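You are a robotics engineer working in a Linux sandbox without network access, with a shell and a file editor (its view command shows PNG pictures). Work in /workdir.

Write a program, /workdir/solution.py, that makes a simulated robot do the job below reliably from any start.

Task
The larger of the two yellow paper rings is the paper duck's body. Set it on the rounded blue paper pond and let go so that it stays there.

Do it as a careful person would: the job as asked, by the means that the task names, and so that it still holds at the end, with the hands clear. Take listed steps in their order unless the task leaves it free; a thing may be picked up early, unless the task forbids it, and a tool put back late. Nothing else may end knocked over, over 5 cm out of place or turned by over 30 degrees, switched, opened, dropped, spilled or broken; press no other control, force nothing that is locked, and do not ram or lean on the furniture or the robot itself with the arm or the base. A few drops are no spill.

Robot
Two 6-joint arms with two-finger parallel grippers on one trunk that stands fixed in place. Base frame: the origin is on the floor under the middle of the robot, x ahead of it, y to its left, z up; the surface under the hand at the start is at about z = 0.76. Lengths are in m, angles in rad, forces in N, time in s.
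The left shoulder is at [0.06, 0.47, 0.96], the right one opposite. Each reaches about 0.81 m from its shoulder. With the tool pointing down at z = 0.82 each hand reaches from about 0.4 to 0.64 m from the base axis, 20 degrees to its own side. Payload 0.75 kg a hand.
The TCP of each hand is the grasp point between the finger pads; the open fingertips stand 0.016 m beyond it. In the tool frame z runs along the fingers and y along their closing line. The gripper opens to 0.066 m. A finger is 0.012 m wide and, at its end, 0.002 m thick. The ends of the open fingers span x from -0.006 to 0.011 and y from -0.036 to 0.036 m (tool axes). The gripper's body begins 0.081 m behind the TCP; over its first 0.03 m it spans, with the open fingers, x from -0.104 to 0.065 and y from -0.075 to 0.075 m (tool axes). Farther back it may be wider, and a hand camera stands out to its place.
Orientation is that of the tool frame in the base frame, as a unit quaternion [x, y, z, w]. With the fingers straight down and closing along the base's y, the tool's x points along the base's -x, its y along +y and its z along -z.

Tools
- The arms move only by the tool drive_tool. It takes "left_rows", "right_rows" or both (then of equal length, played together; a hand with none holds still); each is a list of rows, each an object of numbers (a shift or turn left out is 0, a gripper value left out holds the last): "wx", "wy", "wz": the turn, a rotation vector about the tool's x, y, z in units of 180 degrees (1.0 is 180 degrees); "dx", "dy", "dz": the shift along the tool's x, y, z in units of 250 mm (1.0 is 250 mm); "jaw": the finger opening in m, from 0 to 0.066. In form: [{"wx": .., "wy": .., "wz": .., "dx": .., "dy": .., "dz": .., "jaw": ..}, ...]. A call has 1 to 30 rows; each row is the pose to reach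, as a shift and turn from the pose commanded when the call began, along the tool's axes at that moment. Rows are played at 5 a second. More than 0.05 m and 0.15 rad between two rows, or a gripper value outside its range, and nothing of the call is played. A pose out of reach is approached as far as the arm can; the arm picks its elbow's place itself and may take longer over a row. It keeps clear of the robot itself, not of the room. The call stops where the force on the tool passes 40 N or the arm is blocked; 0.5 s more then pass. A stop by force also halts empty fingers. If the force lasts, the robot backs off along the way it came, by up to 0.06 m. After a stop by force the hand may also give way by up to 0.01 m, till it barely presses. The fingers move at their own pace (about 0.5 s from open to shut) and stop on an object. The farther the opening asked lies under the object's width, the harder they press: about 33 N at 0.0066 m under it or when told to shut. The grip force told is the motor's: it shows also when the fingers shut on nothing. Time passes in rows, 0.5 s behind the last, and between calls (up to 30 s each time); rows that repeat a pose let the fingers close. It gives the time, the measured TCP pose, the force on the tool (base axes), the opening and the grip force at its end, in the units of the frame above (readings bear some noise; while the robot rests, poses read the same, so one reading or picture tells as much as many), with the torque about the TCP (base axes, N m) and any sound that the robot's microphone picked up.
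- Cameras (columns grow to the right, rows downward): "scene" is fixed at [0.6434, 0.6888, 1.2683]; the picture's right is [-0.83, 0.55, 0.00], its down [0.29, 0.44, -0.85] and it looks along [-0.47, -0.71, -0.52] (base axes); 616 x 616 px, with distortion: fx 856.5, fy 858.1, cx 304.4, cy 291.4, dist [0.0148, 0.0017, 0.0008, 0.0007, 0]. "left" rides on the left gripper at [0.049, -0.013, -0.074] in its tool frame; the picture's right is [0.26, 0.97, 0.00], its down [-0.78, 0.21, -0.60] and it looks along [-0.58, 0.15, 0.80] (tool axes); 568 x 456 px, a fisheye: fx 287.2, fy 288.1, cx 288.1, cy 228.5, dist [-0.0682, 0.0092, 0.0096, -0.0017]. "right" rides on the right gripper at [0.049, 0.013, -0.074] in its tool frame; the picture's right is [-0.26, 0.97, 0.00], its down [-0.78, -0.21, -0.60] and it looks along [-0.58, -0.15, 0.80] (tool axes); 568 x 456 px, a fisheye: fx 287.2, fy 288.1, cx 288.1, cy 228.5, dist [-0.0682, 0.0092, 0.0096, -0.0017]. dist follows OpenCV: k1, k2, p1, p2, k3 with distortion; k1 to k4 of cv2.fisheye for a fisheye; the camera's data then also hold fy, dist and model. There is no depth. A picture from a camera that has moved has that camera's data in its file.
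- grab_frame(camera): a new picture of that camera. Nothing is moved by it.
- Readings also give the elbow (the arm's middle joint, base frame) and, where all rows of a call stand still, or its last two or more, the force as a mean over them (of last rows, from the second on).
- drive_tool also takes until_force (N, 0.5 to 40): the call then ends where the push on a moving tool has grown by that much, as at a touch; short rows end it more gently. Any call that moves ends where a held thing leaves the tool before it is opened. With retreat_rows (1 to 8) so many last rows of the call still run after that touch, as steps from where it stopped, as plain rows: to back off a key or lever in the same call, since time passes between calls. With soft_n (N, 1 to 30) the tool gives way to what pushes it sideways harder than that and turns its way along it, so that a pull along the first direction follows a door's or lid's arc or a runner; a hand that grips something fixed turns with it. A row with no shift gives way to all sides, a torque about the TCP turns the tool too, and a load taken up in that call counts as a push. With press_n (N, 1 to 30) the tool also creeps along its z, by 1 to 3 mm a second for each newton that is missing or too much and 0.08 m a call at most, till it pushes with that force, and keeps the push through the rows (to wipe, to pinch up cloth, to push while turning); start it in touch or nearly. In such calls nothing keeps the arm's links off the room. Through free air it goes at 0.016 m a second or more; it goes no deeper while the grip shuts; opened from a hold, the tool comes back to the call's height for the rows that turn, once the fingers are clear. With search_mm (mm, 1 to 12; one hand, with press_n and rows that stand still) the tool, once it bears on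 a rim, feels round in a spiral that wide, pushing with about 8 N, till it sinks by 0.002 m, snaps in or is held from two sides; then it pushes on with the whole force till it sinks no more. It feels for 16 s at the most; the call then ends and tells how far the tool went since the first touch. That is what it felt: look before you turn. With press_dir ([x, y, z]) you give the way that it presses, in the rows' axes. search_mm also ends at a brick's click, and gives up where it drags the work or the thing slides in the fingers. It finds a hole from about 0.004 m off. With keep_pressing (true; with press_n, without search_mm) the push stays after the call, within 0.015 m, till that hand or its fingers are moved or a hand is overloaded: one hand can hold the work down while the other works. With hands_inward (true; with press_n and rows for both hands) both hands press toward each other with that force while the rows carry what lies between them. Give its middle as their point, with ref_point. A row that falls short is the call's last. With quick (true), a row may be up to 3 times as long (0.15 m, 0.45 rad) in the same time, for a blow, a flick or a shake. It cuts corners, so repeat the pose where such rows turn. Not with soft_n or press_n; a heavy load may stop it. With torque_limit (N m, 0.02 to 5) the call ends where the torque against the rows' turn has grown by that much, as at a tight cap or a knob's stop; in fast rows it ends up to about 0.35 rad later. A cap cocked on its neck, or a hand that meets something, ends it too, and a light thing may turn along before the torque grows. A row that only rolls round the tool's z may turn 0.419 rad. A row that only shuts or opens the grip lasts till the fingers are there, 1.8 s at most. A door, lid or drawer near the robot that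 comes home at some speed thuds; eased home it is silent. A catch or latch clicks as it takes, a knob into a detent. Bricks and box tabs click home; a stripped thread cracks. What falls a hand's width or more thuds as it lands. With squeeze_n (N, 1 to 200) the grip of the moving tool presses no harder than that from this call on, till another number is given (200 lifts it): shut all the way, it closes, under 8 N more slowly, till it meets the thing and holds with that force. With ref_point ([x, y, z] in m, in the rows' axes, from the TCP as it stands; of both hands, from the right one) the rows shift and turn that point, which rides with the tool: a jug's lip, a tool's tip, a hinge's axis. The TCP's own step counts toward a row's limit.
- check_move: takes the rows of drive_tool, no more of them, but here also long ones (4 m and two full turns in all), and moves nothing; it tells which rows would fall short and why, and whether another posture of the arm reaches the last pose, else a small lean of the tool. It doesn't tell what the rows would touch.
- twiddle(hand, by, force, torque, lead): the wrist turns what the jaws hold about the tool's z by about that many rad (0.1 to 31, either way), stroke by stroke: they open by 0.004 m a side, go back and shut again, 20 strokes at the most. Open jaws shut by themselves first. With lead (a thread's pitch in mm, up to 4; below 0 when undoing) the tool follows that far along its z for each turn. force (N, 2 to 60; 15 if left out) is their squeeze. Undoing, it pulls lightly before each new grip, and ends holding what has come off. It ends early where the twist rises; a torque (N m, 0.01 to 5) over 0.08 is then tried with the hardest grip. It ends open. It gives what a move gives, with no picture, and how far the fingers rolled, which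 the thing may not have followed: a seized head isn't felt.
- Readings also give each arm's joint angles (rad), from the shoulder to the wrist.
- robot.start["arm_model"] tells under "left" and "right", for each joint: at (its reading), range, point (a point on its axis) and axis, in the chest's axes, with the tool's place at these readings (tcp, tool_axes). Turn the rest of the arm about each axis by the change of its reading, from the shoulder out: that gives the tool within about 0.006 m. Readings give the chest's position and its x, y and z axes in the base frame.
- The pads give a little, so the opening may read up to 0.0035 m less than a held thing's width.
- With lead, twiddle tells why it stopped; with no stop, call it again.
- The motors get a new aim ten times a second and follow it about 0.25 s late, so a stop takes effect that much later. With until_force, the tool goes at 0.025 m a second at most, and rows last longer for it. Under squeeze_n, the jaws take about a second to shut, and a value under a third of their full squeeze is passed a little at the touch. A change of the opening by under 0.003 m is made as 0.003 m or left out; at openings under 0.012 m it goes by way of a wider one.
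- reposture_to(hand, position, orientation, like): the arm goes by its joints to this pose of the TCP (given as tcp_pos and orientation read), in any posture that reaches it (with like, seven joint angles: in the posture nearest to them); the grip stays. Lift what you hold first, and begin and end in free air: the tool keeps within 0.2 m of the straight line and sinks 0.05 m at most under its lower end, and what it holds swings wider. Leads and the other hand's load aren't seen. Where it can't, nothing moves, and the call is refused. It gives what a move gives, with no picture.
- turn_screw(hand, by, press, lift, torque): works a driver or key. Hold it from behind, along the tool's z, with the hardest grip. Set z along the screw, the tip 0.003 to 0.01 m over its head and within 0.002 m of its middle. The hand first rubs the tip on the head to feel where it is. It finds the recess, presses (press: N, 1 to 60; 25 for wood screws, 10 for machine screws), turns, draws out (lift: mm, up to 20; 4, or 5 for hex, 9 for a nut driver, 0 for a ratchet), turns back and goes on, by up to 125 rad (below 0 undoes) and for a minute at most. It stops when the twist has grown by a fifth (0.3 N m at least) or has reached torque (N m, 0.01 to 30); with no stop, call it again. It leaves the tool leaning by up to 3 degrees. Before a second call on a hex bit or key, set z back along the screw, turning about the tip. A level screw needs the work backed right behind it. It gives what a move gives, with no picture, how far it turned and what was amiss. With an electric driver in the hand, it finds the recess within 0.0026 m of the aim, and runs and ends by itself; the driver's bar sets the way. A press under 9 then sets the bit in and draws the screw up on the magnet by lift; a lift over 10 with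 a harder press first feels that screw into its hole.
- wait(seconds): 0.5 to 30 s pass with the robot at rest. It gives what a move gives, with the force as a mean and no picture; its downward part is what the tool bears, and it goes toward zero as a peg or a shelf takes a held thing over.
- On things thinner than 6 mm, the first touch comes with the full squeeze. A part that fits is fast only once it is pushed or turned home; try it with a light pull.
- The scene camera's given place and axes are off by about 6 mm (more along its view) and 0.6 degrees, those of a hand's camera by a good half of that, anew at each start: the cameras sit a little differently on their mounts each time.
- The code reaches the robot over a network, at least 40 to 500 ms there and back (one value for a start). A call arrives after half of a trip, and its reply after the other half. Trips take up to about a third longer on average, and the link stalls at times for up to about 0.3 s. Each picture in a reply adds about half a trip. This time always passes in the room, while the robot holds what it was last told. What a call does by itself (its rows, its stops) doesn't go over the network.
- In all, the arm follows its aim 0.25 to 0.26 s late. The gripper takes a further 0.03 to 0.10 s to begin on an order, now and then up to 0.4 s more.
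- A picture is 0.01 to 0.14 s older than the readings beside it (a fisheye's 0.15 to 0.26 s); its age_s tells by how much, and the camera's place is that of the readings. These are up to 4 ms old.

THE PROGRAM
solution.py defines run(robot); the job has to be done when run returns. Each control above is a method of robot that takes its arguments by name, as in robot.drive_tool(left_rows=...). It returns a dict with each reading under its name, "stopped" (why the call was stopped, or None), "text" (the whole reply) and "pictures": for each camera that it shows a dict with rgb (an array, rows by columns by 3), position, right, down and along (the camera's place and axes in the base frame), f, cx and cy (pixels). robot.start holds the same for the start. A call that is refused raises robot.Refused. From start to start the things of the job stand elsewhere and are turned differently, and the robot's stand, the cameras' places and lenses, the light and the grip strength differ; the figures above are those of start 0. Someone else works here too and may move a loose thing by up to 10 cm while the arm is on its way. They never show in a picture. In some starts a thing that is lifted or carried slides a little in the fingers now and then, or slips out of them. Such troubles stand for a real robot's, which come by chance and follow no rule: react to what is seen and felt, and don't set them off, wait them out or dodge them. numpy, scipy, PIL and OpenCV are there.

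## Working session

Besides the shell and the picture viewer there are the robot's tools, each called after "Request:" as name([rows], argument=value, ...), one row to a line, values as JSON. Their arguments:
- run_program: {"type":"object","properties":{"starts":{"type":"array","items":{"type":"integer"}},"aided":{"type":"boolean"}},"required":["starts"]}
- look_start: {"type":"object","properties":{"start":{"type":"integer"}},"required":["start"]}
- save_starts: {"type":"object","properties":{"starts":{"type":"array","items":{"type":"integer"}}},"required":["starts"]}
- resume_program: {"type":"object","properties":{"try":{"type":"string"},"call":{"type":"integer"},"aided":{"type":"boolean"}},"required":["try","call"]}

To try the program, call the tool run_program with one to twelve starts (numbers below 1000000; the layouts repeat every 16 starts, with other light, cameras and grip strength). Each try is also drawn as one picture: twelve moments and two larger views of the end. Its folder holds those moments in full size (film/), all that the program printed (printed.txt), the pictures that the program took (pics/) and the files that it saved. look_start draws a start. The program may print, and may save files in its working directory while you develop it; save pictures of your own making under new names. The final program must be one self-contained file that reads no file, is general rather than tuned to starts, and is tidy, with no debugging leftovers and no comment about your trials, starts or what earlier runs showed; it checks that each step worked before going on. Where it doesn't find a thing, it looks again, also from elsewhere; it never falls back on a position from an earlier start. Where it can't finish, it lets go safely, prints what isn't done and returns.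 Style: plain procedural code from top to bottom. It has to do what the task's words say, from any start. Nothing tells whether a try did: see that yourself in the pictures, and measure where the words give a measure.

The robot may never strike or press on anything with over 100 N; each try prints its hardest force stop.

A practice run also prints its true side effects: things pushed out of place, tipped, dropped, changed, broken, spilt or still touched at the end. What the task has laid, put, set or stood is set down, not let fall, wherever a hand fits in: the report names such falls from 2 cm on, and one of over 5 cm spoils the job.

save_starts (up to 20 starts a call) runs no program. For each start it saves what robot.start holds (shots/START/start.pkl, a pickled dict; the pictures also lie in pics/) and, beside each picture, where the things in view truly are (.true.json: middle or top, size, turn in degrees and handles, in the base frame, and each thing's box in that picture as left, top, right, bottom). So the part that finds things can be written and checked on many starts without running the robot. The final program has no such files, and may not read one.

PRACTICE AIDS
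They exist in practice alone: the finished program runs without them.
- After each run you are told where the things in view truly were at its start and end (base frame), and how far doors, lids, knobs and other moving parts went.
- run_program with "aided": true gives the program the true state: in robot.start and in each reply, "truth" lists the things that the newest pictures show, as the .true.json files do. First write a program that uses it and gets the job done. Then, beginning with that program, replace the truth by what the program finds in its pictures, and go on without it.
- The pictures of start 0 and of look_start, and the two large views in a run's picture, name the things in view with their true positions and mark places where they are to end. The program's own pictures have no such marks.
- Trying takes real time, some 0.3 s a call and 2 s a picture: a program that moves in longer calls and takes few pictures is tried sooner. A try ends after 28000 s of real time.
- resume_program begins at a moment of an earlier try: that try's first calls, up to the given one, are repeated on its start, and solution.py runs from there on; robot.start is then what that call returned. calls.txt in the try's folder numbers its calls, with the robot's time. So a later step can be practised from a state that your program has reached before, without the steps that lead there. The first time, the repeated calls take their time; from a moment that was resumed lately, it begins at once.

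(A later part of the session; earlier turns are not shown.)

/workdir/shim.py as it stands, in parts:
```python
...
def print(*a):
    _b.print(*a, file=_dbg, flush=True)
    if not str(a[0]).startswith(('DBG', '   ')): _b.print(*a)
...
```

```bash
cd /workdir && python -c "import ast;ast.parse(open('solution.py').read());print('parses')" && grep -c 'DBG\|PLAN\|pickle' solution.py; diff main.py solution.py | cut -c1-110; ls runs | tail -4; sed -n '/^def straddle/,$p' solution.py
```

```text
parses
0
533d532
<             print(f"DBG stage {height} off {along * 1000:.1f} {aside * 1000:.1f} {now * 1000:.1f} centre {np
553d551
<     print(f"DBG held {np.round(slid * 1000, 1)} axis {np.round(turned.inv().apply(ring['axis']), 2)} seen {r
606d603
<             print("DBG pond", centre, "ring", ring_place(job))
648d644
<         print("DBG check", pic["model"], ring and (ring["centre"], ring["seen"]), centre)
682d677
<     print("DBG mount", np.round(np.array(job["mount_errors"]) * 1000, 1).tolist(), job["size"])
012_start6
013_start2
013_start4
013_start8
def straddle(job, ring):
    """Lowers the open jaws round the ring stage by stage, lined up anew at each; returns the ring, or None."""
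    stages = [(0.085, 0.015), (0.055, 0.005), (0.037, 0.003), (0.024, 0.002), (0.012, 0.004), (0, 0.005)]
    if stands(ring):
        stages = [(0.085, 0.015), (0.06, 0.003), (ring["length"] / 2 + 0.021, 0.0015), (0.025, 0.004), (0, 0.005)]
    now = HOVER
    for height, leeway in stages:
        for _ in range(7):
            position, turn = grip_pose(ring, pose(job)[1].apply([-1, 0, 0]))
            if not move(job, position - turn.apply(UP) * np.clip(now, 0, height), turn, 0.004 + height / 8):
                return None
            ring = track_ring(look(job, "left", jaws_clear=height > 0.05), ring, job["size"])
            if ring is None:
                return None
            at, turned = pose(job)
            along, aside, now = turned.inv().apply(grip_pose(ring)[0] - at)
            if np.hypot(along, aside) > 0.014 + height / 4:
                return None
            if abs(aside) < leeway and abs(along) < leeway + 0.004 and now < 0.003 + 1.2 * height:
                break
        else:
            return None
    return ring


def held_ring(job, pic):
    """The ring as it now sits between the jaws, or None if it isn't there."""
    at, turned = pose(job)
    grip = job["grip"]
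    expected = dict(job["size"], centre=at + turned.apply(grip["centre"]), axis=turned.apply(grip["axis"]),
                    pinch=turned.apply([0, (1 - SQUEEZE) * job["size"]["radius"], 0]))
    ring = refit_ring(pic, expected, size_sd=0.0002, height_sd=1, tilt_sd=0.5)
    if ring is None:
        return None
    slid = turned.inv().apply(ring["centre"] - at)
    if ring["seen"] > 0.45:
        if slid[2] > FINGERTIPS[0, 2] + 0.002 or abs(slid[1]) > 0.008:
            return None
        grip.update(centre=slid, axis=turned.inv().apply(ring["axis"]))
        return ring
    return expected if ring["overlap"] > 0.8 else None


def pick_up(job):
    """Grips the ring where it lies; True if it is between the jaws."""
    ring = hover_over_ring(job)
    job["ring"] = None
    ring = ring and straddle(job, ring)
    if not ring:
        return False
    at, turned = pose(job)
    job["grip"] = {"centre": turned.inv().apply(ring["centre"] - at), "axis": turned.inv().apply(ring["axis"]),
                   "tcp_height": at[2], "turn": turned, "ring_height": ring["centre"][2]}
    ring = set_jaw(job, SQUEEZE * 2 * job["size"]["radius"]) and held_ring(job, look(job, "left"))
    if ring:
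        job["grip"]["ring_height"] = ring["centre"][2]
    return bool(ring)


def carrying_position(job, xy, lift):
    """The TCP that has the held ring's middle over this point, so much higher than it lay."""
    grip = job["grip"]
    position = np.r_[xy, grip["ring_height"] + lift] - grip["turn"].apply(grip["centre"])
    position[2] = max(position[2], grip["tcp_height"] - 0.003)
    return position


def ring_place(job):
    at, turned = pose(job)
    return (at + turned.apply(job["grip"]["centre"]))[:2]


def carry(job):
    """Carries the ring, in short legs, to right over the pond's middle; True if it is there and still held."""
    pond, turn = job["pond"], job["grip"]["turn"]
    if not (creep(job, carrying_position(job, ring_place(job), CARRY_LIFT), turn) and held_ring(job, look(job, "left"))):
        return False
    for _ in range(12):
        way = pond["centre"] - ring_place(job)
        leg = way / max(1, np.ceil(np.linalg.norm(way) / 0.11))
        if not reach(job, carrying_position(job, ring_place(job) + leg, CARRY_LIFT), turn, 0.012, 0.008):
            return False
        pic = look(job, "left")
        if not held_ring(job, pic):
            return False
        if np.linalg.norm(pond["centre"] - ring_place(job)) < 0.03:
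            centre = find_pond(pic, pond)
            if centre is None:
                centre = find_pond(look(job, "scene"), pond)
            if centre is None:
                return False
            pond["centre"] = centre
            if np.linalg.norm(centre - ring_place(job)) < CENTRED:
                return True
    return False


def set_down(job, xy):
    """Lowers the held ring on to this point; True if it was still held when it got there."""
    turn = job["grip"]["turn"]
    return (reach(job, carrying_position(job, xy, 0.011), turn, 0.006, 0.004)
            and bool(held_ring(job, look(job, "left"))) and creep(job, carrying_position(job, xy, -0.001), turn))


def let_go(job):
    """Opens the jaws and lifts the hand clear; a ring that is still held aloft is lowered first."""
    if job["grip"] and pose(job)[0][2] > job["grip"]["tcp_height"] + 0.008 and held_ring(job, look(job, "left")):
        creep(job, carrying_position(job, ring_place(job), 0), job["grip"]["turn"])
    job["grip"] = None
    if job["readings"]["left_width"] < JAW_OPEN - 0.002:
        set_jaw(job, JAW_OPEN)
    rise(job)


def search_pond(job):
    for pic in views(job):
        centre = find_pond(pic, job["pond"])
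        if centre is not None:
            job["pond"]["centre"] = centre
            return True
    return False


def rests_on_pond(job):
    """Whether the freed ring, given time to settle, lies near the pond's middle."""
    job["readings"] = job["robot"].wait(seconds=1.5)
    for pic in views(job):
        ring, centre = find_ring(pic, job["size"]), find_pond(pic, job["pond"])
        if ring and centre is not None:
            job["ring"], job["pond"]["centre"] = ring, centre
            off = np.linalg.norm(ring["centre"][:2] - centre)
            print(f"the ring lies {off * 1000:.0f} mm from the pond's middle")
            return off < CENTRED
    return False


def do_job(job):
    """Returns what is left undone, or None."""
    move(job, RIGHT_HAND_PARK, pose(job, "right")[1], 0.03, hand="right")
    if not survey(job):
        return "the two rings and the pond were not all found"
    for _ in range(ATTEMPTS):
        placed = pick_up(job) and carry(job) and set_down(job, job["pond"]["centre"])
        let_go(job)
        if placed and rests_on_pond(job):
            return None
        print("the ring isn't set on the pond yet; looking again")
        if not search_pond(job):
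            return "the pond was not found again"
    return "the large ring could not be set on the pond"


def run(robot):
    job = {"robot": robot, "readings": robot.start, "mount_errors": [],
           "ring": None, "size": None, "pond": None, "grip": None}
    job["commanded"] = {hand: pose(job, hand)[1] for hand in ("left", "right")}
    try:
        undone = do_job(job)
    except robot.Refused as refusal:
        undone = f"a move was refused: {refusal}"
        let_go(job)
    print(f"not done: {undone}" if undone else "done: the large ring rests on the pond")
```

Request:
run_program(starts=[1600,2417,3202,4819,5604,6421,7206,8023,9608,10409,11210,12811], aided=false)

```text
start 1600: the program ran to its end; ended at 86 s after 56 calls; force stops 0; side effects: none; picture: runs/014_start1600/film.png
truly, at the start (base frame, m): large paper ring middle [0.363, 0.07, 0.786], its own corners [[0.368, 0.041, 0.762], [0.355, 0.043, 0.76], [0.361, 0.099, 0.76], [0.375, 0.097, 0.762]], 33% lying open; blue paper pond middle [0.375, 0.27, 0.76], its own corners [[0.32, 0.23, 0.76], [0.423, 0.228, 0.76], [0.42, 0.315, 0.76], [0.318, 0.306, 0.76]], 100% lying open; small paper ring middle [0.343, -0.08, 0.78], its own corners [[0.349, -0.108, 0.762], [0.336, -0.107, 0.76], [0.341, -0.052, 0.76], [0.354, -0.054, 0.762]], 33% lying open; eraser middle [0.386, 0.15, 0.766], turned -90.0 degrees; short paper strip middle [0.67, 0.285, 0.76], its own corners [[0.59, 0.262, 0.76], [0.748, 0.253, 0.76], [0.75, 0.308, 0.76], [0.593, 0.316, 0.76]], 100% lying open; long paper strip middle [0.67, 0.195, 0.76], its own corners [[0.573, 0.162, 0.76], [0.77, 0.173, 0.76], [0.767, 0.227, 0.76], [0.57, 0.217, 0.76]], 100% lying open; yellow paper sheet middle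 [0.698, -0.037, 0.76], its own corners [[0.61, 0.067, 0.76], [0.594, -0.122, 0.76], [0.783, -0.14, 0.76], [0.804, 0.046, 0.76]], 100% lying open
truly, at the end (base frame, m): large paper ring middle [0.373, 0.272, 0.786], its own corners [[0.378, 0.242, 0.762], [0.365, 0.244, 0.76], [0.371, 0.3, 0.76], [0.385, 0.299, 0.762]], 33% lying open; blue paper pond middle [0.375, 0.27, 0.76], its own corners [[0.32, 0.23, 0.76], [0.423, 0.228, 0.76], [0.42, 0.315, 0.76], [0.318, 0.306, 0.76]], 100% lying open; eraser middle [0.386, 0.15, 0.766], turned -90.0 degrees; short paper strip middle [0.67, 0.285, 0.76], its own corners [[0.59, 0.262, 0.76], [0.748, 0.253, 0.76], [0.75, 0.308, 0.76], [0.593, 0.316, 0.76]], 100% lying open; long paper strip middle [0.67, 0.195, 0.76], its own corners [[0.573, 0.162, 0.76], [0.77, 0.173, 0.76], [0.767, 0.227, 0.76], [0.57, 0.217, 0.76]], 100% lying open; small paper ring middle [0.343, -0.08, 0.78], its own corners [[0.349, -0.108, 0.762], [0.336, -0.107, 0.76], [0.341, -0.052, 0.76], [0.354, -0.054, 0.762]], 33% lying open; glue bottle middle [0.686, -0.399, 0.772], turned -107.0 degrees; pencil middle [0.679, -0.488, 0.764], turned 128.0 degrees; orange paper sheet middle [0.7, -0.267, 0.76], its own corners [[0.588, -0.129, 0.76], [0.537, -0.332, 0.76], [0.812, -0.406, 0.76], [0.861, -0.199, 0.76]], 100% lying open
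the ring lies 0 mm from the pond's middle
done: the large ring rests on the pond

start 2417: the program ran to its end; ended at 69 s after 53 calls; force stops 0; side effects: none; picture: runs/014_start2417/film.png
truly, at the start (base frame, m): large paper ring middle [0.363, 0.07, 0.786], its own corners [[0.368, 0.041, 0.762], [0.355, 0.043, 0.76], [0.361, 0.099, 0.76], [0.375, 0.097, 0.762]], 33% lying open; blue paper pond middle [0.375, 0.27, 0.76], its own corners [[0.32, 0.23, 0.76], [0.423, 0.228, 0.76], [0.42, 0.315, 0.76], [0.317, 0.306, 0.76]], 100% lying open; eraser middle [0.28, 0.002, 0.766], turned -90.0 degrees; small paper ring middle [0.343, -0.08, 0.78], its own corners [[0.349, -0.108, 0.762], [0.336, -0.106, 0.76], [0.341, -0.052, 0.76], [0.354, -0.053, 0.762]], 33% lying open; short paper strip middle [0.67, 0.285, 0.76], its own corners [[0.59, 0.262, 0.76], [0.747, 0.253, 0.76], [0.75, 0.308, 0.76], [0.593, 0.317, 0.76]], 100% lying open; yellow paper sheet middle [0.698, -0.037, 0.76], its own corners [[0.61, 0.067, 0.76], [0.594, -0.122, 0.76], [0.783, -0.139, 0.76], [0.804, 0.046, 0.76]], 100% lying open; long paper strip middle [0.67, 0.195, 0.76], its own corners [[0.573, 0.162, 0.76], [0.77, 0.173, 0.76], [0.767, 0.228, 0.76], [0.57, 0.217, 0.76]], 100% lying open
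truly, at the end (base frame, m): large paper ring middle [0.37, 0.274, 0.786], its own corners [[0.376, 0.245, 0.762], [0.362, 0.246, 0.76], [0.368, 0.303, 0.76], [0.382, 0.301, 0.762]], 33% lying open; blue paper pond middle [0.375, 0.27, 0.76], its own corners [[0.32, 0.229, 0.76], [0.423, 0.228, 0.76], [0.42, 0.315, 0.76], [0.317, 0.306, 0.76]], 100% lying open; eraser middle [0.28, 0.002, 0.766], turned -90.0 degrees; short paper strip middle [0.67, 0.285, 0.76], its own corners [[0.59, 0.262, 0.76], [0.747, 0.253, 0.76], [0.75, 0.308, 0.76], [0.593, 0.317, 0.76]], 100% lying open; long paper strip middle [0.67, 0.195, 0.76], its own corners [[0.573, 0.162, 0.76], [0.77, 0.173, 0.76], [0.767, 0.228, 0.76], [0.57, 0.217, 0.76]], 100% lying open; small paper ring middle [0.343, -0.08, 0.78], its own corners [[0.349, -0.108, 0.762], [0.336, -0.106, 0.76], [0.341, -0.052, 0.76], [0.354, -0.053, 0.762]], 33% lying open; glue bottle middle [0.686, -0.399, 0.772], turned -107.0 degrees; pencil middle [0.679, -0.487, 0.764], turned 128.0 degrees; orange paper sheet middle [0.7, -0.267, 0.76], its own corners [[0.588, -0.129, 0.76], [0.537, -0.332, 0.76], [0.812, -0.406, 0.76], [0.861, -0.199, 0.76]], 100% lying open
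the ring lies 4 mm from the pond's middle
done: the large ring rests on the pond

start 3202: the program ran to its end; ended at 81 s after 47 calls; force stops 0; side effects: none; picture: runs/014_start3202/film.png
truly, at the start (base frame, m): large paper ring middle [0.363, 0.07, 0.786], its own corners [[0.368, 0.041, 0.762], [0.355, 0.043, 0.76], [0.361, 0.099, 0.76], [0.375, 0.097, 0.762]], 33% lying open; blue paper pond middle [0.375, 0.27, 0.76], its own corners [[0.32, 0.23, 0.76], [0.423, 0.228, 0.76], [0.42, 0.315, 0.76], [0.318, 0.306, 0.76]], 100% lying open; small paper ring middle [0.343, -0.08, 0.78], its own corners [[0.349, -0.108, 0.762], [0.336, -0.107, 0.76], [0.341, -0.052, 0.76], [0.354, -0.054, 0.762]], 33% lying open; eraser middle [0.349, 0.15, 0.766], turned -90.0 degrees; short paper strip middle [0.67, 0.285, 0.76], its own corners [[0.59, 0.262, 0.76], [0.748, 0.253, 0.76], [0.75, 0.308, 0.76], [0.593, 0.316, 0.76]], 100% lying open; long paper strip middle [0.67, 0.195, 0.76], its own corners [[0.573, 0.162, 0.76], [0.77, 0.173, 0.76], [0.767, 0.227, 0.76], [0.57, 0.217, 0.76]], 100% lying open; yellow paper sheet middle [0.698, -0.037, 0.76], its own corners [[0.61, 0.067, 0.76], [0.594, -0.122, 0.76], [0.783, -0.14, 0.76], [0.804, 0.046, 0.76]], 100% lying open
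truly, at the end (base frame, m): large paper ring middle [0.381, 0.27, 0.786], its own corners [[0.386, 0.241, 0.762], [0.372, 0.243, 0.76], [0.379, 0.299, 0.76], [0.393, 0.297, 0.762]], 33% lying open; blue paper pond middle [0.375, 0.271, 0.76], its own corners [[0.32, 0.231, 0.76], [0.423, 0.23, 0.76], [0.42, 0.316, 0.76], [0.318, 0.308, 0.76]], 100% lying open; eraser middle [0.349, 0.15, 0.766], turned -90.0 degrees; short paper strip middle [0.67, 0.285, 0.76], its own corners [[0.59, 0.262, 0.76], [0.748, 0.253, 0.76], [0.75, 0.308, 0.76], [0.593, 0.316, 0.76]], 100% lying open; long paper strip middle [0.67, 0.195, 0.76], its own corners [[0.573, 0.162, 0.76], [0.77, 0.173, 0.76], [0.767, 0.227, 0.76], [0.57, 0.217, 0.76]], 100% lying open; small paper ring middle [0.343, -0.08, 0.78], its own corners [[0.349, -0.108, 0.762], [0.336, -0.107, 0.76], [0.341, -0.052, 0.76], [0.354, -0.054, 0.762]], 33% lying open; glue bottle middle [0.686, -0.399, 0.772], turned -107.0 degrees; paper beak middle [0.535, -0.665, 0.761], its own corners [[0.524, -0.651, 0.761], [0.531, -0.682, 0.761], [0.546, -0.679, 0.761], [0.539, -0.648, 0.761]], 100% lying open; pencil middle [0.679, -0.488, 0.764], turned 128.0 degrees; orange paper sheet middle [0.7, -0.267, 0.76], its own corners [[0.588, -0.129, 0.76], [0.537, -0.332, 0.76], [0.812, -0.406, 0.76], [0.861, -0.199, 0.76]], 100% lying open
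the ring lies 3 mm from the pond's middle
done: the large ring rests on the pond

start 4819: the program ran to its end; ended at 76 s after 50 calls; force stops 0; side effects: none; picture: runs/014_start4819/film.png
truly, at the start (base frame, m): large paper ring middle [0.363, 0.12, 0.786], its own corners [[0.368, 0.091, 0.762], [0.355, 0.093, 0.76], [0.361, 0.149, 0.76], [0.375, 0.147, 0.762]], 33% lying open; blue paper pond middle [0.375, 0.32, 0.76], its own corners [[0.32, 0.28, 0.76], [0.423, 0.278, 0.76], [0.42, 0.365, 0.76], [0.317, 0.356, 0.76]], 100% lying open; small paper ring middle [0.343, -0.03, 0.78], its own corners [[0.349, -0.058, 0.762], [0.336, -0.056, 0.76], [0.341, -0.002, 0.76], [0.354, -0.003, 0.762]], 33% lying open; eraser middle [0.43, 0.2, 0.766], turned -90.0 degrees; short paper strip middle [0.67, 0.335, 0.76], its own corners [[0.59, 0.312, 0.76], [0.747, 0.303, 0.76], [0.75, 0.358, 0.76], [0.593, 0.367, 0.76]], 100% lying open; long paper strip middle [0.67, 0.245, 0.76], its own corners [[0.573, 0.212, 0.76], [0.77, 0.223, 0.76], [0.767, 0.278, 0.76], [0.57, 0.267, 0.76]], 100% lying open; yellow paper sheet middle [0.698, 0.013, 0.76], its own corners [[0.61, 0.117, 0.76], [0.594, -0.072, 0.76], [0.783, -0.089, 0.76], [0.804, 0.096, 0.76]], 100% lying open
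truly, at the end (base frame, m): large paper ring middle [0.37, 0.322, 0.786], its own corners [[0.376, 0.293, 0.762], [0.362, 0.295, 0.76], [0.369, 0.351, 0.76], [0.383, 0.349, 0.762]], 33% lying open; blue paper pond middle [0.375, 0.32, 0.76], its own corners [[0.32, 0.28, 0.76], [0.423, 0.278, 0.76], [0.42, 0.365, 0.76], [0.317, 0.356, 0.76]], 100% lying open; eraser middle [0.43, 0.2, 0.766], turned -90.0 degrees; short paper strip middle [0.67, 0.335, 0.76], its own corners [[0.59, 0.312, 0.76], [0.747, 0.303, 0.76], [0.75, 0.358, 0.76], [0.593, 0.367, 0.76]], 100% lying open; long paper strip middle [0.67, 0.245, 0.76], its own corners [[0.573, 0.212, 0.76], [0.77, 0.223, 0.76], [0.767, 0.278, 0.76], [0.57, 0.267, 0.76]], 100% lying open; small paper ring middle [0.343, -0.03, 0.78], its own corners [[0.349, -0.058, 0.762], [0.336, -0.056, 0.76], [0.341, -0.002, 0.76], [0.354, -0.003, 0.762]], 33% lying open; glue bottle middle [0.686, -0.349, 0.772], turned -107.0 degrees; pencil middle [0.679, -0.437, 0.764], turned 128.0 degrees; clear cap middle [0.712, -0.394, 0.766], turned -110.0 degrees
the ring lies 3 mm from the pond's middle
done: the large ring rests on the pond

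start 5604: the program ran to its end; ended at 66 s after 50 calls; force stops 0; side effects: none; picture: runs/014_start5604/film.png
truly, at the start (base frame, m): large paper ring middle [0.363, 0.12, 0.786], its own corners [[0.368, 0.091, 0.762], [0.355, 0.093, 0.76], [0.361, 0.149, 0.76], [0.375, 0.147, 0.762]], 33% lying open; blue paper pond middle [0.375, 0.32, 0.76], its own corners [[0.32, 0.28, 0.76], [0.423, 0.278, 0.76], [0.42, 0.365, 0.76], [0.318, 0.356, 0.76]], 100% lying open; small paper ring middle [0.343, -0.03, 0.78], its own corners [[0.349, -0.058, 0.762], [0.336, -0.057, 0.76], [0.341, -0.002, 0.76], [0.354, -0.004, 0.762]], 33% lying open; eraser middle [0.28, 0.089, 0.766], turned -90.0 degrees; short paper strip middle [0.67, 0.335, 0.76], its own corners [[0.59, 0.312, 0.76], [0.748, 0.303, 0.76], [0.75, 0.358, 0.76], [0.593, 0.366, 0.76]], 100% lying open; long paper strip middle [0.67, 0.245, 0.76], its own corners [[0.573, 0.212, 0.76], [0.77, 0.223, 0.76], [0.767, 0.277, 0.76], [0.57, 0.267, 0.76]], 100% lying open; yellow paper sheet middle [0.698, 0.013, 0.76], its own corners [[0.61, 0.117, 0.76], [0.594, -0.072, 0.76], [0.783, -0.09, 0.76], [0.804, 0.096, 0.76]], 100% lying open; steel ruler middle [0.708, -0.039, 0.76], turned 177.0 degrees
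truly, at the end (base frame, m): large paper ring middle [0.372, 0.321, 0.786], its own corners [[0.377, 0.292, 0.762], [0.364, 0.293, 0.76], [0.37, 0.349, 0.76], [0.384, 0.348, 0.762]], 33% lying open; blue paper pond middle [0.375, 0.32, 0.76], its own corners [[0.32, 0.28, 0.76], [0.423, 0.278, 0.76], [0.42, 0.365, 0.76], [0.318, 0.356, 0.76]], 100% lying open; eraser middle [0.28, 0.089, 0.766], turned -90.0 degrees; short paper strip middle [0.67, 0.335, 0.76], its own corners [[0.59, 0.312, 0.76], [0.748, 0.303, 0.76], [0.75, 0.358, 0.76], [0.593, 0.366, 0.76]], 100% lying open; long paper strip middle [0.67, 0.245, 0.76], its own corners [[0.573, 0.212, 0.76], [0.77, 0.223, 0.76], [0.767, 0.277, 0.76], [0.57, 0.267, 0.76]], 100% lying open; small paper ring middle [0.343, -0.03, 0.78], its own corners [[0.349, -0.058, 0.762], [0.336, -0.057, 0.76], [0.341, -0.002, 0.76], [0.354, -0.004, 0.762]], 33% lying open; paper beak middle [0.535, -0.615, 0.761], its own corners [[0.524, -0.601, 0.761], [0.531, -0.632, 0.761], [0.546, -0.629, 0.761], [0.539, -0.598, 0.761]], 100% lying open; glue bottle middle [0.686, -0.349, 0.772], turned -107.0 degrees; pencil middle [0.679, -0.438, 0.764], turned 128.0 degrees; clear cap middle [0.712, -0.394, 0.766], turned -110.0 degrees
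the ring lies 3 mm from the pond's middle
done: the large ring rests on the pond

start 6421: the program ran to its end; ended at 90 s after 52 calls; force stops 0; side effects: none; picture: runs/014_start6421/film.png
truly, at the start (base frame, m): large paper ring middle [0.363, 0.07, 0.786], its own corners [[0.368, 0.041, 0.762], [0.355, 0.043, 0.76], [0.361, 0.099, 0.76], [0.375, 0.097, 0.762]], 33% lying open; blue paper pond middle [0.375, 0.27, 0.76], its own corners [[0.32, 0.23, 0.76], [0.423, 0.228, 0.76], [0.42, 0.315, 0.76], [0.318, 0.306, 0.76]], 100% lying open; small paper ring middle [0.343, -0.08, 0.78], its own corners [[0.349, -0.108, 0.762], [0.336, -0.107, 0.76], [0.341, -0.052, 0.76], [0.354, -0.054, 0.762]], 33% lying open; eraser middle [0.28, 0.094, 0.766], turned -90.0 degrees; short paper strip middle [0.67, 0.285, 0.76], its own corners [[0.59, 0.262, 0.76], [0.748, 0.253, 0.76], [0.75, 0.308, 0.76], [0.593, 0.316, 0.76]], 100% lying open; yellow paper sheet middle [0.698, -0.037, 0.76], its own corners [[0.61, 0.067, 0.76], [0.594, -0.122, 0.76], [0.783, -0.14, 0.76], [0.804, 0.046, 0.76]], 100% lying open; long paper strip middle [0.67, 0.195, 0.76], its own corners [[0.573, 0.162, 0.76], [0.77, 0.173, 0.76], [0.767, 0.227, 0.76], [0.57, 0.217, 0.76]], 100% lying open; steel ruler middle [0.708, -0.089, 0.76], turned 177.0 degrees
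truly, at the end (base frame, m): large paper ring middle [0.378, 0.272, 0.786], its own corners [[0.384, 0.243, 0.762], [0.37, 0.244, 0.76], [0.376, 0.301, 0.76], [0.39, 0.299, 0.762]], 33% lying open; blue paper pond middle [0.375, 0.27, 0.76], its own corners [[0.32, 0.23, 0.76], [0.423, 0.228, 0.76], [0.42, 0.315, 0.76], [0.317, 0.306, 0.76]], 100% lying open; eraser middle [0.28, 0.094, 0.766], turned -90.0 degrees; short paper strip middle [0.67, 0.285, 0.76], its own corners [[0.59, 0.262, 0.76], [0.748, 0.253, 0.76], [0.75, 0.308, 0.76], [0.593, 0.316, 0.76]], 100% lying open; long paper strip middle [0.67, 0.195, 0.76], its own corners [[0.573, 0.162, 0.76], [0.77, 0.173, 0.76], [0.767, 0.227, 0.76], [0.57, 0.217, 0.76]], 100% lying open; small paper ring middle [0.343, -0.08, 0.78], its own corners [[0.349, -0.108, 0.762], [0.336, -0.107, 0.76], [0.341, -0.052, 0.76], [0.354, -0.054, 0.762]], 33% lying open; glue bottle middle [0.686, -0.399, 0.772], turned -107.0 degrees; pencil middle [0.679, -0.488, 0.764], turned 128.0 degrees; orange paper sheet middle [0.7, -0.267, 0.76], its own corners [[0.588, -0.129, 0.76], [0.537, -0.332, 0.76], [0.812, -0.406, 0.76], [0.861, -0.199, 0.76]], 100% lying open; clear cap middle [0.712, -0.444, 0.766], turned -110.0 degrees
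the ring lies 3 mm from the pond's middle
done: the large ring rests on the pond

start 7206: the program ran to its end; ended at 75 s after 54 calls; force stops 0; side effects: none; picture: runs/014_start7206/film.png
truly, at the start (base frame, m): large paper ring middle [0.363, 0.07, 0.786], its own corners [[0.368, 0.041, 0.762], [0.355, 0.043, 0.76], [0.361, 0.099, 0.76], [0.375, 0.097, 0.762]], 33% lying open; blue paper pond middle [0.375, 0.27, 0.76], its own corners [[0.32, 0.23, 0.76], [0.423, 0.228, 0.76], [0.42, 0.315, 0.76], [0.317, 0.306, 0.76]], 100% lying open; eraser middle [0.28, 0.037, 0.766], turned -90.0 degrees; small paper ring middle [0.343, -0.08, 0.78], its own corners [[0.349, -0.108, 0.762], [0.336, -0.106, 0.76], [0.341, -0.052, 0.76], [0.354, -0.053, 0.762]], 33% lying open; short paper strip middle [0.67, 0.285, 0.76], its own corners [[0.59, 0.262, 0.76], [0.747, 0.253, 0.76], [0.75, 0.308, 0.76], [0.593, 0.317, 0.76]], 100% lying open; long paper strip middle [0.67, 0.195, 0.76], its own corners [[0.573, 0.162, 0.76], [0.77, 0.173, 0.76], [0.767, 0.228, 0.76], [0.57, 0.217, 0.76]], 100% lying open
truly, at the end (base frame, m): large paper ring middle [0.372, 0.275, 0.786], its own corners [[0.378, 0.246, 0.762], [0.364, 0.247, 0.76], [0.37, 0.304, 0.76], [0.384, 0.302, 0.762]], 33% lying open; blue paper pond middle [0.373, 0.272, 0.76], its own corners [[0.318, 0.231, 0.76], [0.421, 0.23, 0.76], [0.418, 0.317, 0.76], [0.315, 0.308, 0.76]], 100% lying open; eraser middle [0.28, 0.037, 0.766], turned -90.0 degrees; short paper strip middle [0.67, 0.285, 0.76], its own corners [[0.59, 0.262, 0.76], [0.747, 0.253, 0.76], [0.75, 0.308, 0.76], [0.593, 0.317, 0.76]], 100% lying open; long paper strip middle [0.67, 0.195, 0.76],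 its own corners [[0.573, 0.162, 0.76], [0.77, 0.173, 0.76], [0.767, 0.228, 0.76], [0.57, 0.217, 0.76]], 100% lying open; small paper ring middle [0.343, -0.08, 0.78], its own corners [[0.349, -0.108, 0.762], [0.336, -0.106, 0.76], [0.341, -0.052, 0.76], [0.354, -0.053, 0.762]], 33% lying open; glue bottle middle [0.686, -0.399, 0.772], turned -107.0 degrees; pencil middle [0.679, -0.487, 0.764], turned 128.0 degrees; orange paper sheet middle [0.7, -0.267, 0.76], its own corners [[0.588, -0.129, 0.76], [0.537, -0.332, 0.76], [0.812, -0.406, 0.76], [0.861, -0.199, 0.76]], 100% lying open
the ring lies 2 mm from the pond's middle
done: the large ring rests on the pond

start 8023: the program ran to its end; ended at 80 s after 56 calls; force stops 0; side effects: none; picture: runs/014_start8023/film.png
truly, at the start (base frame, m): large paper ring middle [0.363, 0.07, 0.786], its own corners [[0.368, 0.041, 0.762], [0.355, 0.043, 0.76], [0.361, 0.099, 0.76], [0.375, 0.097, 0.762]], 33% lying open; blue paper pond middle [0.375, 0.27, 0.76], its own corners [[0.32, 0.23, 0.76], [0.423, 0.228, 0.76], [0.42, 0.315, 0.76], [0.318, 0.306, 0.76]], 100% lying open; small paper ring middle [0.343, -0.08, 0.78], its own corners [[0.349, -0.108, 0.762], [0.336, -0.107, 0.76], [0.341, -0.052, 0.76], [0.354, -0.054, 0.762]], 33% lying open; eraser middle [0.431, 0.15, 0.766], turned -90.0 degrees
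truly, at the end (base frame, m): large paper ring middle [0.374, 0.271, 0.786], its own corners [[0.379, 0.242, 0.762], [0.365, 0.244, 0.76], [0.372, 0.3, 0.76], [0.386, 0.298, 0.762]], 33% lying open; blue paper pond middle [0.375, 0.27, 0.76], its own corners [[0.32, 0.23, 0.76], [0.423, 0.228, 0.76], [0.42, 0.315, 0.76], [0.317, 0.306, 0.76]], 100% lying open; eraser middle [0.431, 0.15, 0.766], turned -90.0 degrees; short paper strip middle [0.67, 0.285, 0.76], its own corners [[0.59, 0.262, 0.76], [0.748, 0.253, 0.76], [0.75, 0.308, 0.76], [0.593, 0.316, 0.76]], 100% lying open; long paper strip middle [0.67, 0.195, 0.76], its own corners [[0.573, 0.162, 0.76], [0.77, 0.173, 0.76], [0.767, 0.227, 0.76], [0.57, 0.217, 0.76]], 100% lying open; small paper ring middle [0.343, -0.08, 0.78], its own corners [[0.349, -0.108, 0.762], [0.336, -0.107, 0.76], [0.341, -0.052, 0.76], [0.354, -0.054, 0.762]], 33% lying open; glue bottle middle [0.686, -0.399, 0.772], turned -107.0 degrees; pencil middle [0.679, -0.488, 0.764], turned 128.0 degrees; orange paper sheet middle [0.7, -0.267, 0.76], its own corners [[0.588, -0.129, 0.76], [0.537, -0.332, 0.76], [0.812, -0.406, 0.76], [0.861, -0.199, 0.76]], 100% lying open; clear cap middle [0.712, -0.444, 0.766], turned -110.0 degrees
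the ring lies 1 mm from the pond's middle
done: the large ring rests on the pond

start 9608: the program ran to its end; ended at 81 s after 49 calls; force stops 0; side effects: none; picture: runs/014_start9608/film.png
truly, at the start (base frame, m): large paper ring middle [0.363, 0.07, 0.786], its own corners [[0.368, 0.041, 0.762], [0.355, 0.043, 0.76], [0.361, 0.099, 0.76], [0.375, 0.097, 0.762]], 33% lying open; blue paper pond middle [0.375, 0.27, 0.76], its own corners [[0.32, 0.23, 0.76], [0.423, 0.228, 0.76], [0.42, 0.315, 0.76], [0.318, 0.306, 0.76]], 100% lying open; small paper ring middle [0.343, -0.08, 0.78], its own corners [[0.349, -0.108, 0.762], [0.336, -0.107, 0.76], [0.341, -0.052, 0.76], [0.354, -0.054, 0.762]], 33% lying open; eraser middle [0.28, 0.106, 0.766], turned -90.0 degrees; yellow paper sheet middle [0.698, -0.037, 0.76], its own corners [[0.61, 0.067, 0.76], [0.594, -0.122, 0.76], [0.783, -0.14, 0.76], [0.804, 0.046, 0.76]], 100% lying open; long paper strip middle [0.67, 0.195, 0.76], its own corners [[0.573, 0.162, 0.76], [0.77, 0.173, 0.76], [0.767, 0.227, 0.76], [0.57, 0.217, 0.76]], 100% lying open; steel ruler middle [0.708, -0.089, 0.76], turned 177.0 degrees; short paper strip middle [0.67, 0.285, 0.76], its own corners [[0.59, 0.262, 0.76], [0.748, 0.253, 0.76], [0.75, 0.308, 0.76], [0.593, 0.316, 0.76]], 100% lying open
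truly, at the end (base frame, m): large paper ring middle [0.376, 0.27, 0.786], its own corners [[0.381, 0.241, 0.762], [0.367, 0.243, 0.76], [0.374, 0.299, 0.76], [0.388, 0.297, 0.762]], 33% lying open; blue paper pond middle [0.374, 0.271, 0.76], its own corners [[0.319, 0.231, 0.76], [0.422, 0.229, 0.76], [0.419, 0.316, 0.76], [0.316, 0.307, 0.76]], 100% lying open; eraser middle [0.28, 0.106, 0.766], turned -90.0 degrees; short paper strip middle [0.67, 0.285, 0.76], its own corners [[0.59, 0.262, 0.76], [0.748, 0.253, 0.76], [0.75, 0.308, 0.76], [0.593, 0.316, 0.76]], 100% lying open; long paper strip middle [0.67, 0.195, 0.76], its own corners [[0.573, 0.162, 0.76], [0.77, 0.173, 0.76], [0.767, 0.227, 0.76], [0.57, 0.217, 0.76]], 100% lying open; small paper ring middle [0.343, -0.08, 0.78], its own corners [[0.349, -0.108, 0.762], [0.336, -0.107, 0.76], [0.341, -0.052, 0.76], [0.354, -0.054, 0.762]], 33% lying open; glue bottle middle [0.686, -0.399, 0.772], turned -107.0 degrees; pencil middle [0.679, -0.488, 0.764], turned 128.0 degrees; orange paper sheet middle [0.7, -0.267, 0.76], its own corners [[0.588, -0.129, 0.76], [0.537, -0.332, 0.76], [0.812, -0.406, 0.76], [0.861, -0.199, 0.76]], 100% lying open
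the ring lies 3 mm from the pond's middle
done: the large ring rests on the pond

start 10409: the program ran to its end; ended at 66 s after 56 calls; force stops 0; side effects: none; picture: runs/014_start10409/film.png
truly, at the start (base frame, m): large paper ring middle [0.363, 0.07, 0.786], its own corners [[0.368, 0.041, 0.762], [0.355, 0.043, 0.76], [0.361, 0.099, 0.76], [0.375, 0.097, 0.762]], 33% lying open; blue paper pond middle [0.375, 0.27, 0.76], its own corners [[0.32, 0.23, 0.76], [0.423, 0.228, 0.76], [0.42, 0.315, 0.76], [0.318, 0.306, 0.76]], 100% lying open; small paper ring middle [0.343, -0.08, 0.78], its own corners [[0.349, -0.108, 0.762], [0.336, -0.107, 0.76], [0.341, -0.052, 0.76], [0.354, -0.054, 0.762]], 33% lying open; eraser middle [0.344, 0.15, 0.766], turned -90.0 degrees; short paper strip middle [0.67, 0.285, 0.76], its own corners [[0.59, 0.262, 0.76], [0.748, 0.253, 0.76], [0.75, 0.308, 0.76], [0.593, 0.316, 0.76]], 100% lying open; yellow paper sheet middle [0.698, -0.037, 0.76], its own corners [[0.61, 0.067, 0.76], [0.594, -0.122, 0.76], [0.783, -0.14, 0.76], [0.804, 0.046, 0.76]], 100% lying open; steel ruler middle [0.708, -0.089, 0.76], turned 177.0 degrees; long paper strip middle [0.67, 0.195, 0.76], its own corners [[0.573, 0.162, 0.76], [0.77, 0.173, 0.76], [0.767, 0.227, 0.76], [0.57, 0.217, 0.76]], 100% lying open
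truly, at the end (base frame, m): large paper ring middle [0.375, 0.278, 0.786], its own corners [[0.382, 0.249, 0.762], [0.368, 0.25, 0.76], [0.373, 0.306, 0.76], [0.386, 0.305, 0.762]], 33% lying open; blue paper pond middle [0.375, 0.27, 0.76], its own corners [[0.32, 0.23, 0.76], [0.423, 0.228, 0.76], [0.42, 0.315, 0.76], [0.317, 0.306, 0.76]], 100% lying open; eraser middle [0.344, 0.15, 0.766], turned -90.0 degrees; short paper strip middle [0.67, 0.285, 0.76], its own corners [[0.59, 0.262, 0.76], [0.748, 0.253, 0.76], [0.75, 0.308, 0.76], [0.593, 0.316, 0.76]], 100% lying open; long paper strip middle [0.67, 0.195, 0.76], its own corners [[0.573, 0.162, 0.76], [0.77, 0.173, 0.76], [0.767, 0.227, 0.76], [0.57, 0.217, 0.76]], 100% lying open; small paper ring middle [0.343, -0.08, 0.78], its own corners [[0.349, -0.108, 0.762], [0.336, -0.107, 0.76], [0.341, -0.052, 0.76], [0.354, -0.054, 0.762]], 33% lying open; glue bottle middle [0.686, -0.399, 0.772], turned -107.0 degrees; pencil middle [0.679, -0.488, 0.764], turned 128.0 degrees; orange paper sheet middle [0.7, -0.267, 0.76], its own corners [[0.588, -0.129, 0.76], [0.537, -0.332, 0.76], [0.812, -0.406, 0.76], [0.861, -0.199, 0.76]], 100% lying open
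the ring lies 3 mm from the pond's middle
done: the large ring rests on the pond

start 11210: the program ran to its end; ended at 67 s after 51 calls; force stops 0; side effects: none; picture: runs/014_start11210/film.png
truly, at the start (base frame, m): large paper ring middle [0.363, 0.07, 0.786], its own corners [[0.368, 0.041, 0.762], [0.355, 0.043, 0.76], [0.361, 0.099, 0.76], [0.375, 0.097, 0.762]], 33% lying open; blue paper pond middle [0.375, 0.27, 0.76], its own corners [[0.32, 0.23, 0.76], [0.423, 0.228, 0.76], [0.42, 0.315, 0.76], [0.318, 0.306, 0.76]], 100% lying open; small paper ring middle [0.343, -0.08, 0.78], its own corners [[0.349, -0.108, 0.762], [0.336, -0.107, 0.76], [0.341, -0.052, 0.76], [0.354, -0.054, 0.762]], 33% lying open; eraser middle [0.423, 0.15, 0.766], turned -90.0 degrees; short paper strip middle [0.67, 0.285, 0.76], its own corners [[0.59, 0.262, 0.76], [0.748, 0.253, 0.76], [0.75, 0.308, 0.76], [0.593, 0.316, 0.76]], 100% lying open; long paper strip middle [0.67, 0.195, 0.76], its own corners [[0.573, 0.162, 0.76], [0.77, 0.173, 0.76], [0.767, 0.227, 0.76], [0.57, 0.217, 0.76]], 100% lying open
truly, at the end (base frame, m): large paper ring middle [0.37, 0.267, 0.786], its own corners [[0.375, 0.238, 0.762], [0.361, 0.24, 0.76], [0.368, 0.296, 0.76], [0.382, 0.294, 0.762]], 33% lying open; blue paper pond middle [0.375, 0.27, 0.76], its own corners [[0.32, 0.23, 0.76], [0.423, 0.228, 0.76], [0.42, 0.315, 0.76], [0.318, 0.306, 0.76]], 100% lying open; eraser middle [0.423, 0.15, 0.766], turned -90.0 degrees; short paper strip middle [0.67, 0.285, 0.76], its own corners [[0.59, 0.262, 0.76], [0.748, 0.253, 0.76], [0.75, 0.308, 0.76], [0.593, 0.316, 0.76]], 100% lying open; long paper strip middle [0.67, 0.195, 0.76], its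 own corners [[0.573, 0.162, 0.76], [0.77, 0.173, 0.76], [0.767, 0.227, 0.76], [0.57, 0.217, 0.76]], 100% lying open; small paper ring middle [0.343, -0.08, 0.78], its own corners [[0.349, -0.108, 0.762], [0.336, -0.107, 0.76], [0.341, -0.052, 0.76], [0.354, -0.054, 0.762]], 33% lying open; glue bottle middle [0.686, -0.399, 0.772], turned -107.0 degrees; paper beak middle [0.535, -0.665, 0.761], its own corners [[0.524, -0.651, 0.761], [0.531, -0.682, 0.761], [0.546, -0.679, 0.761], [0.539, -0.648, 0.761]], 100% lying open; pencil middle [0.679, -0.488, 0.764], turned 128.0 degrees; orange paper sheet middle [0.7, -0.267, 0.76], its own corners [[0.588, -0.129, 0.76], [0.537, -0.332, 0.76], [0.812, -0.406, 0.76], [0.861, -0.199, 0.76]], 100% lying open; clear cap middle [0.712, -0.444, 0.766], turned -110.0 degrees
the ring lies 4 mm from the pond's middle
done: the large ring rests on the pond

start 12811: the program ran to its end; ended at 70 s after 53 calls; force stops 0; side effects: none; picture: runs/014_start12811/film.png
truly, at the start (base frame, m): large paper ring middle [0.363, 0.07, 0.786], its own corners [[0.368, 0.041, 0.762], [0.355, 0.043, 0.76], [0.361, 0.099, 0.76], [0.375, 0.097, 0.762]], 33% lying open; blue paper pond middle [0.375, 0.27, 0.76], its own corners [[0.32, 0.23, 0.76], [0.423, 0.228, 0.76], [0.42, 0.315, 0.76], [0.318, 0.306, 0.76]], 100% lying open; small paper ring middle [0.343, -0.08, 0.78], its own corners [[0.349, -0.108, 0.762], [0.336, -0.107, 0.76], [0.341, -0.052, 0.76], [0.354, -0.054, 0.762]], 33% lying open; eraser middle [0.28, 0.122, 0.766], turned -90.0 degrees; short paper strip middle [0.67, 0.285, 0.76], its own corners [[0.59, 0.262, 0.76], [0.748, 0.253, 0.76], [0.75, 0.308, 0.76], [0.593, 0.316, 0.76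]], 100% lying open; yellow paper sheet middle [0.698, -0.037, 0.76], its own corners [[0.61, 0.067, 0.76], [0.594, -0.122, 0.76], [0.783, -0.14, 0.76], [0.804, 0.046, 0.76]], 100% lying open
truly, at the end (base frame, m): large paper ring middle [0.38, 0.27, 0.786], its own corners [[0.386, 0.241, 0.762], [0.372, 0.243, 0.76], [0.378, 0.299, 0.76], [0.392, 0.297, 0.762]], 33% lying open; blue paper pond middle [0.375, 0.27, 0.76], its own corners [[0.32, 0.23, 0.76], [0.424, 0.229, 0.76], [0.42, 0.316, 0.76], [0.317, 0.307, 0.76]], 100% lying open; eraser middle [0.28, 0.122, 0.766], turned -90.0 degrees; short paper strip middle [0.67, 0.285, 0.76], its own corners [[0.59, 0.262, 0.76], [0.748, 0.253, 0.76], [0.75, 0.308, 0.76], [0.593, 0.316, 0.76]], 100% lying open; long paper strip middle [0.67, 0.195, 0.76], its own corners [[0.573, 0.162, 0.76], [0.77, 0.173, 0.76], [0.767, 0.227, 0.76], [0.57, 0.217, 0.76]], 100% lying open; small paper ring middle [0.343, -0.08, 0.78], its own corners [[0.349, -0.108, 0.762], [0.336, -0.107, 0.76], [0.341, -0.052, 0.76], [0.354, -0.054, 0.762]], 33% lying open; glue bottle middle [0.686, -0.399, 0.772], turned -107.0 degrees; pencil middle [0.679, -0.488, 0.764], turned 128.0 degrees; orange paper sheet middle [0.7, -0.267, 0.76], its own corners [[0.588, -0.129, 0.76], [0.537, -0.332, 0.76], [0.812, -0.406, 0.76], [0.861, -0.199, 0.76]], 100% lying open; clear cap middle [0.712, -0.444, 0.766], turned -110.0 degrees
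the ring lies 3 mm from the pond's middle
done: the large ring rests on the pond
```

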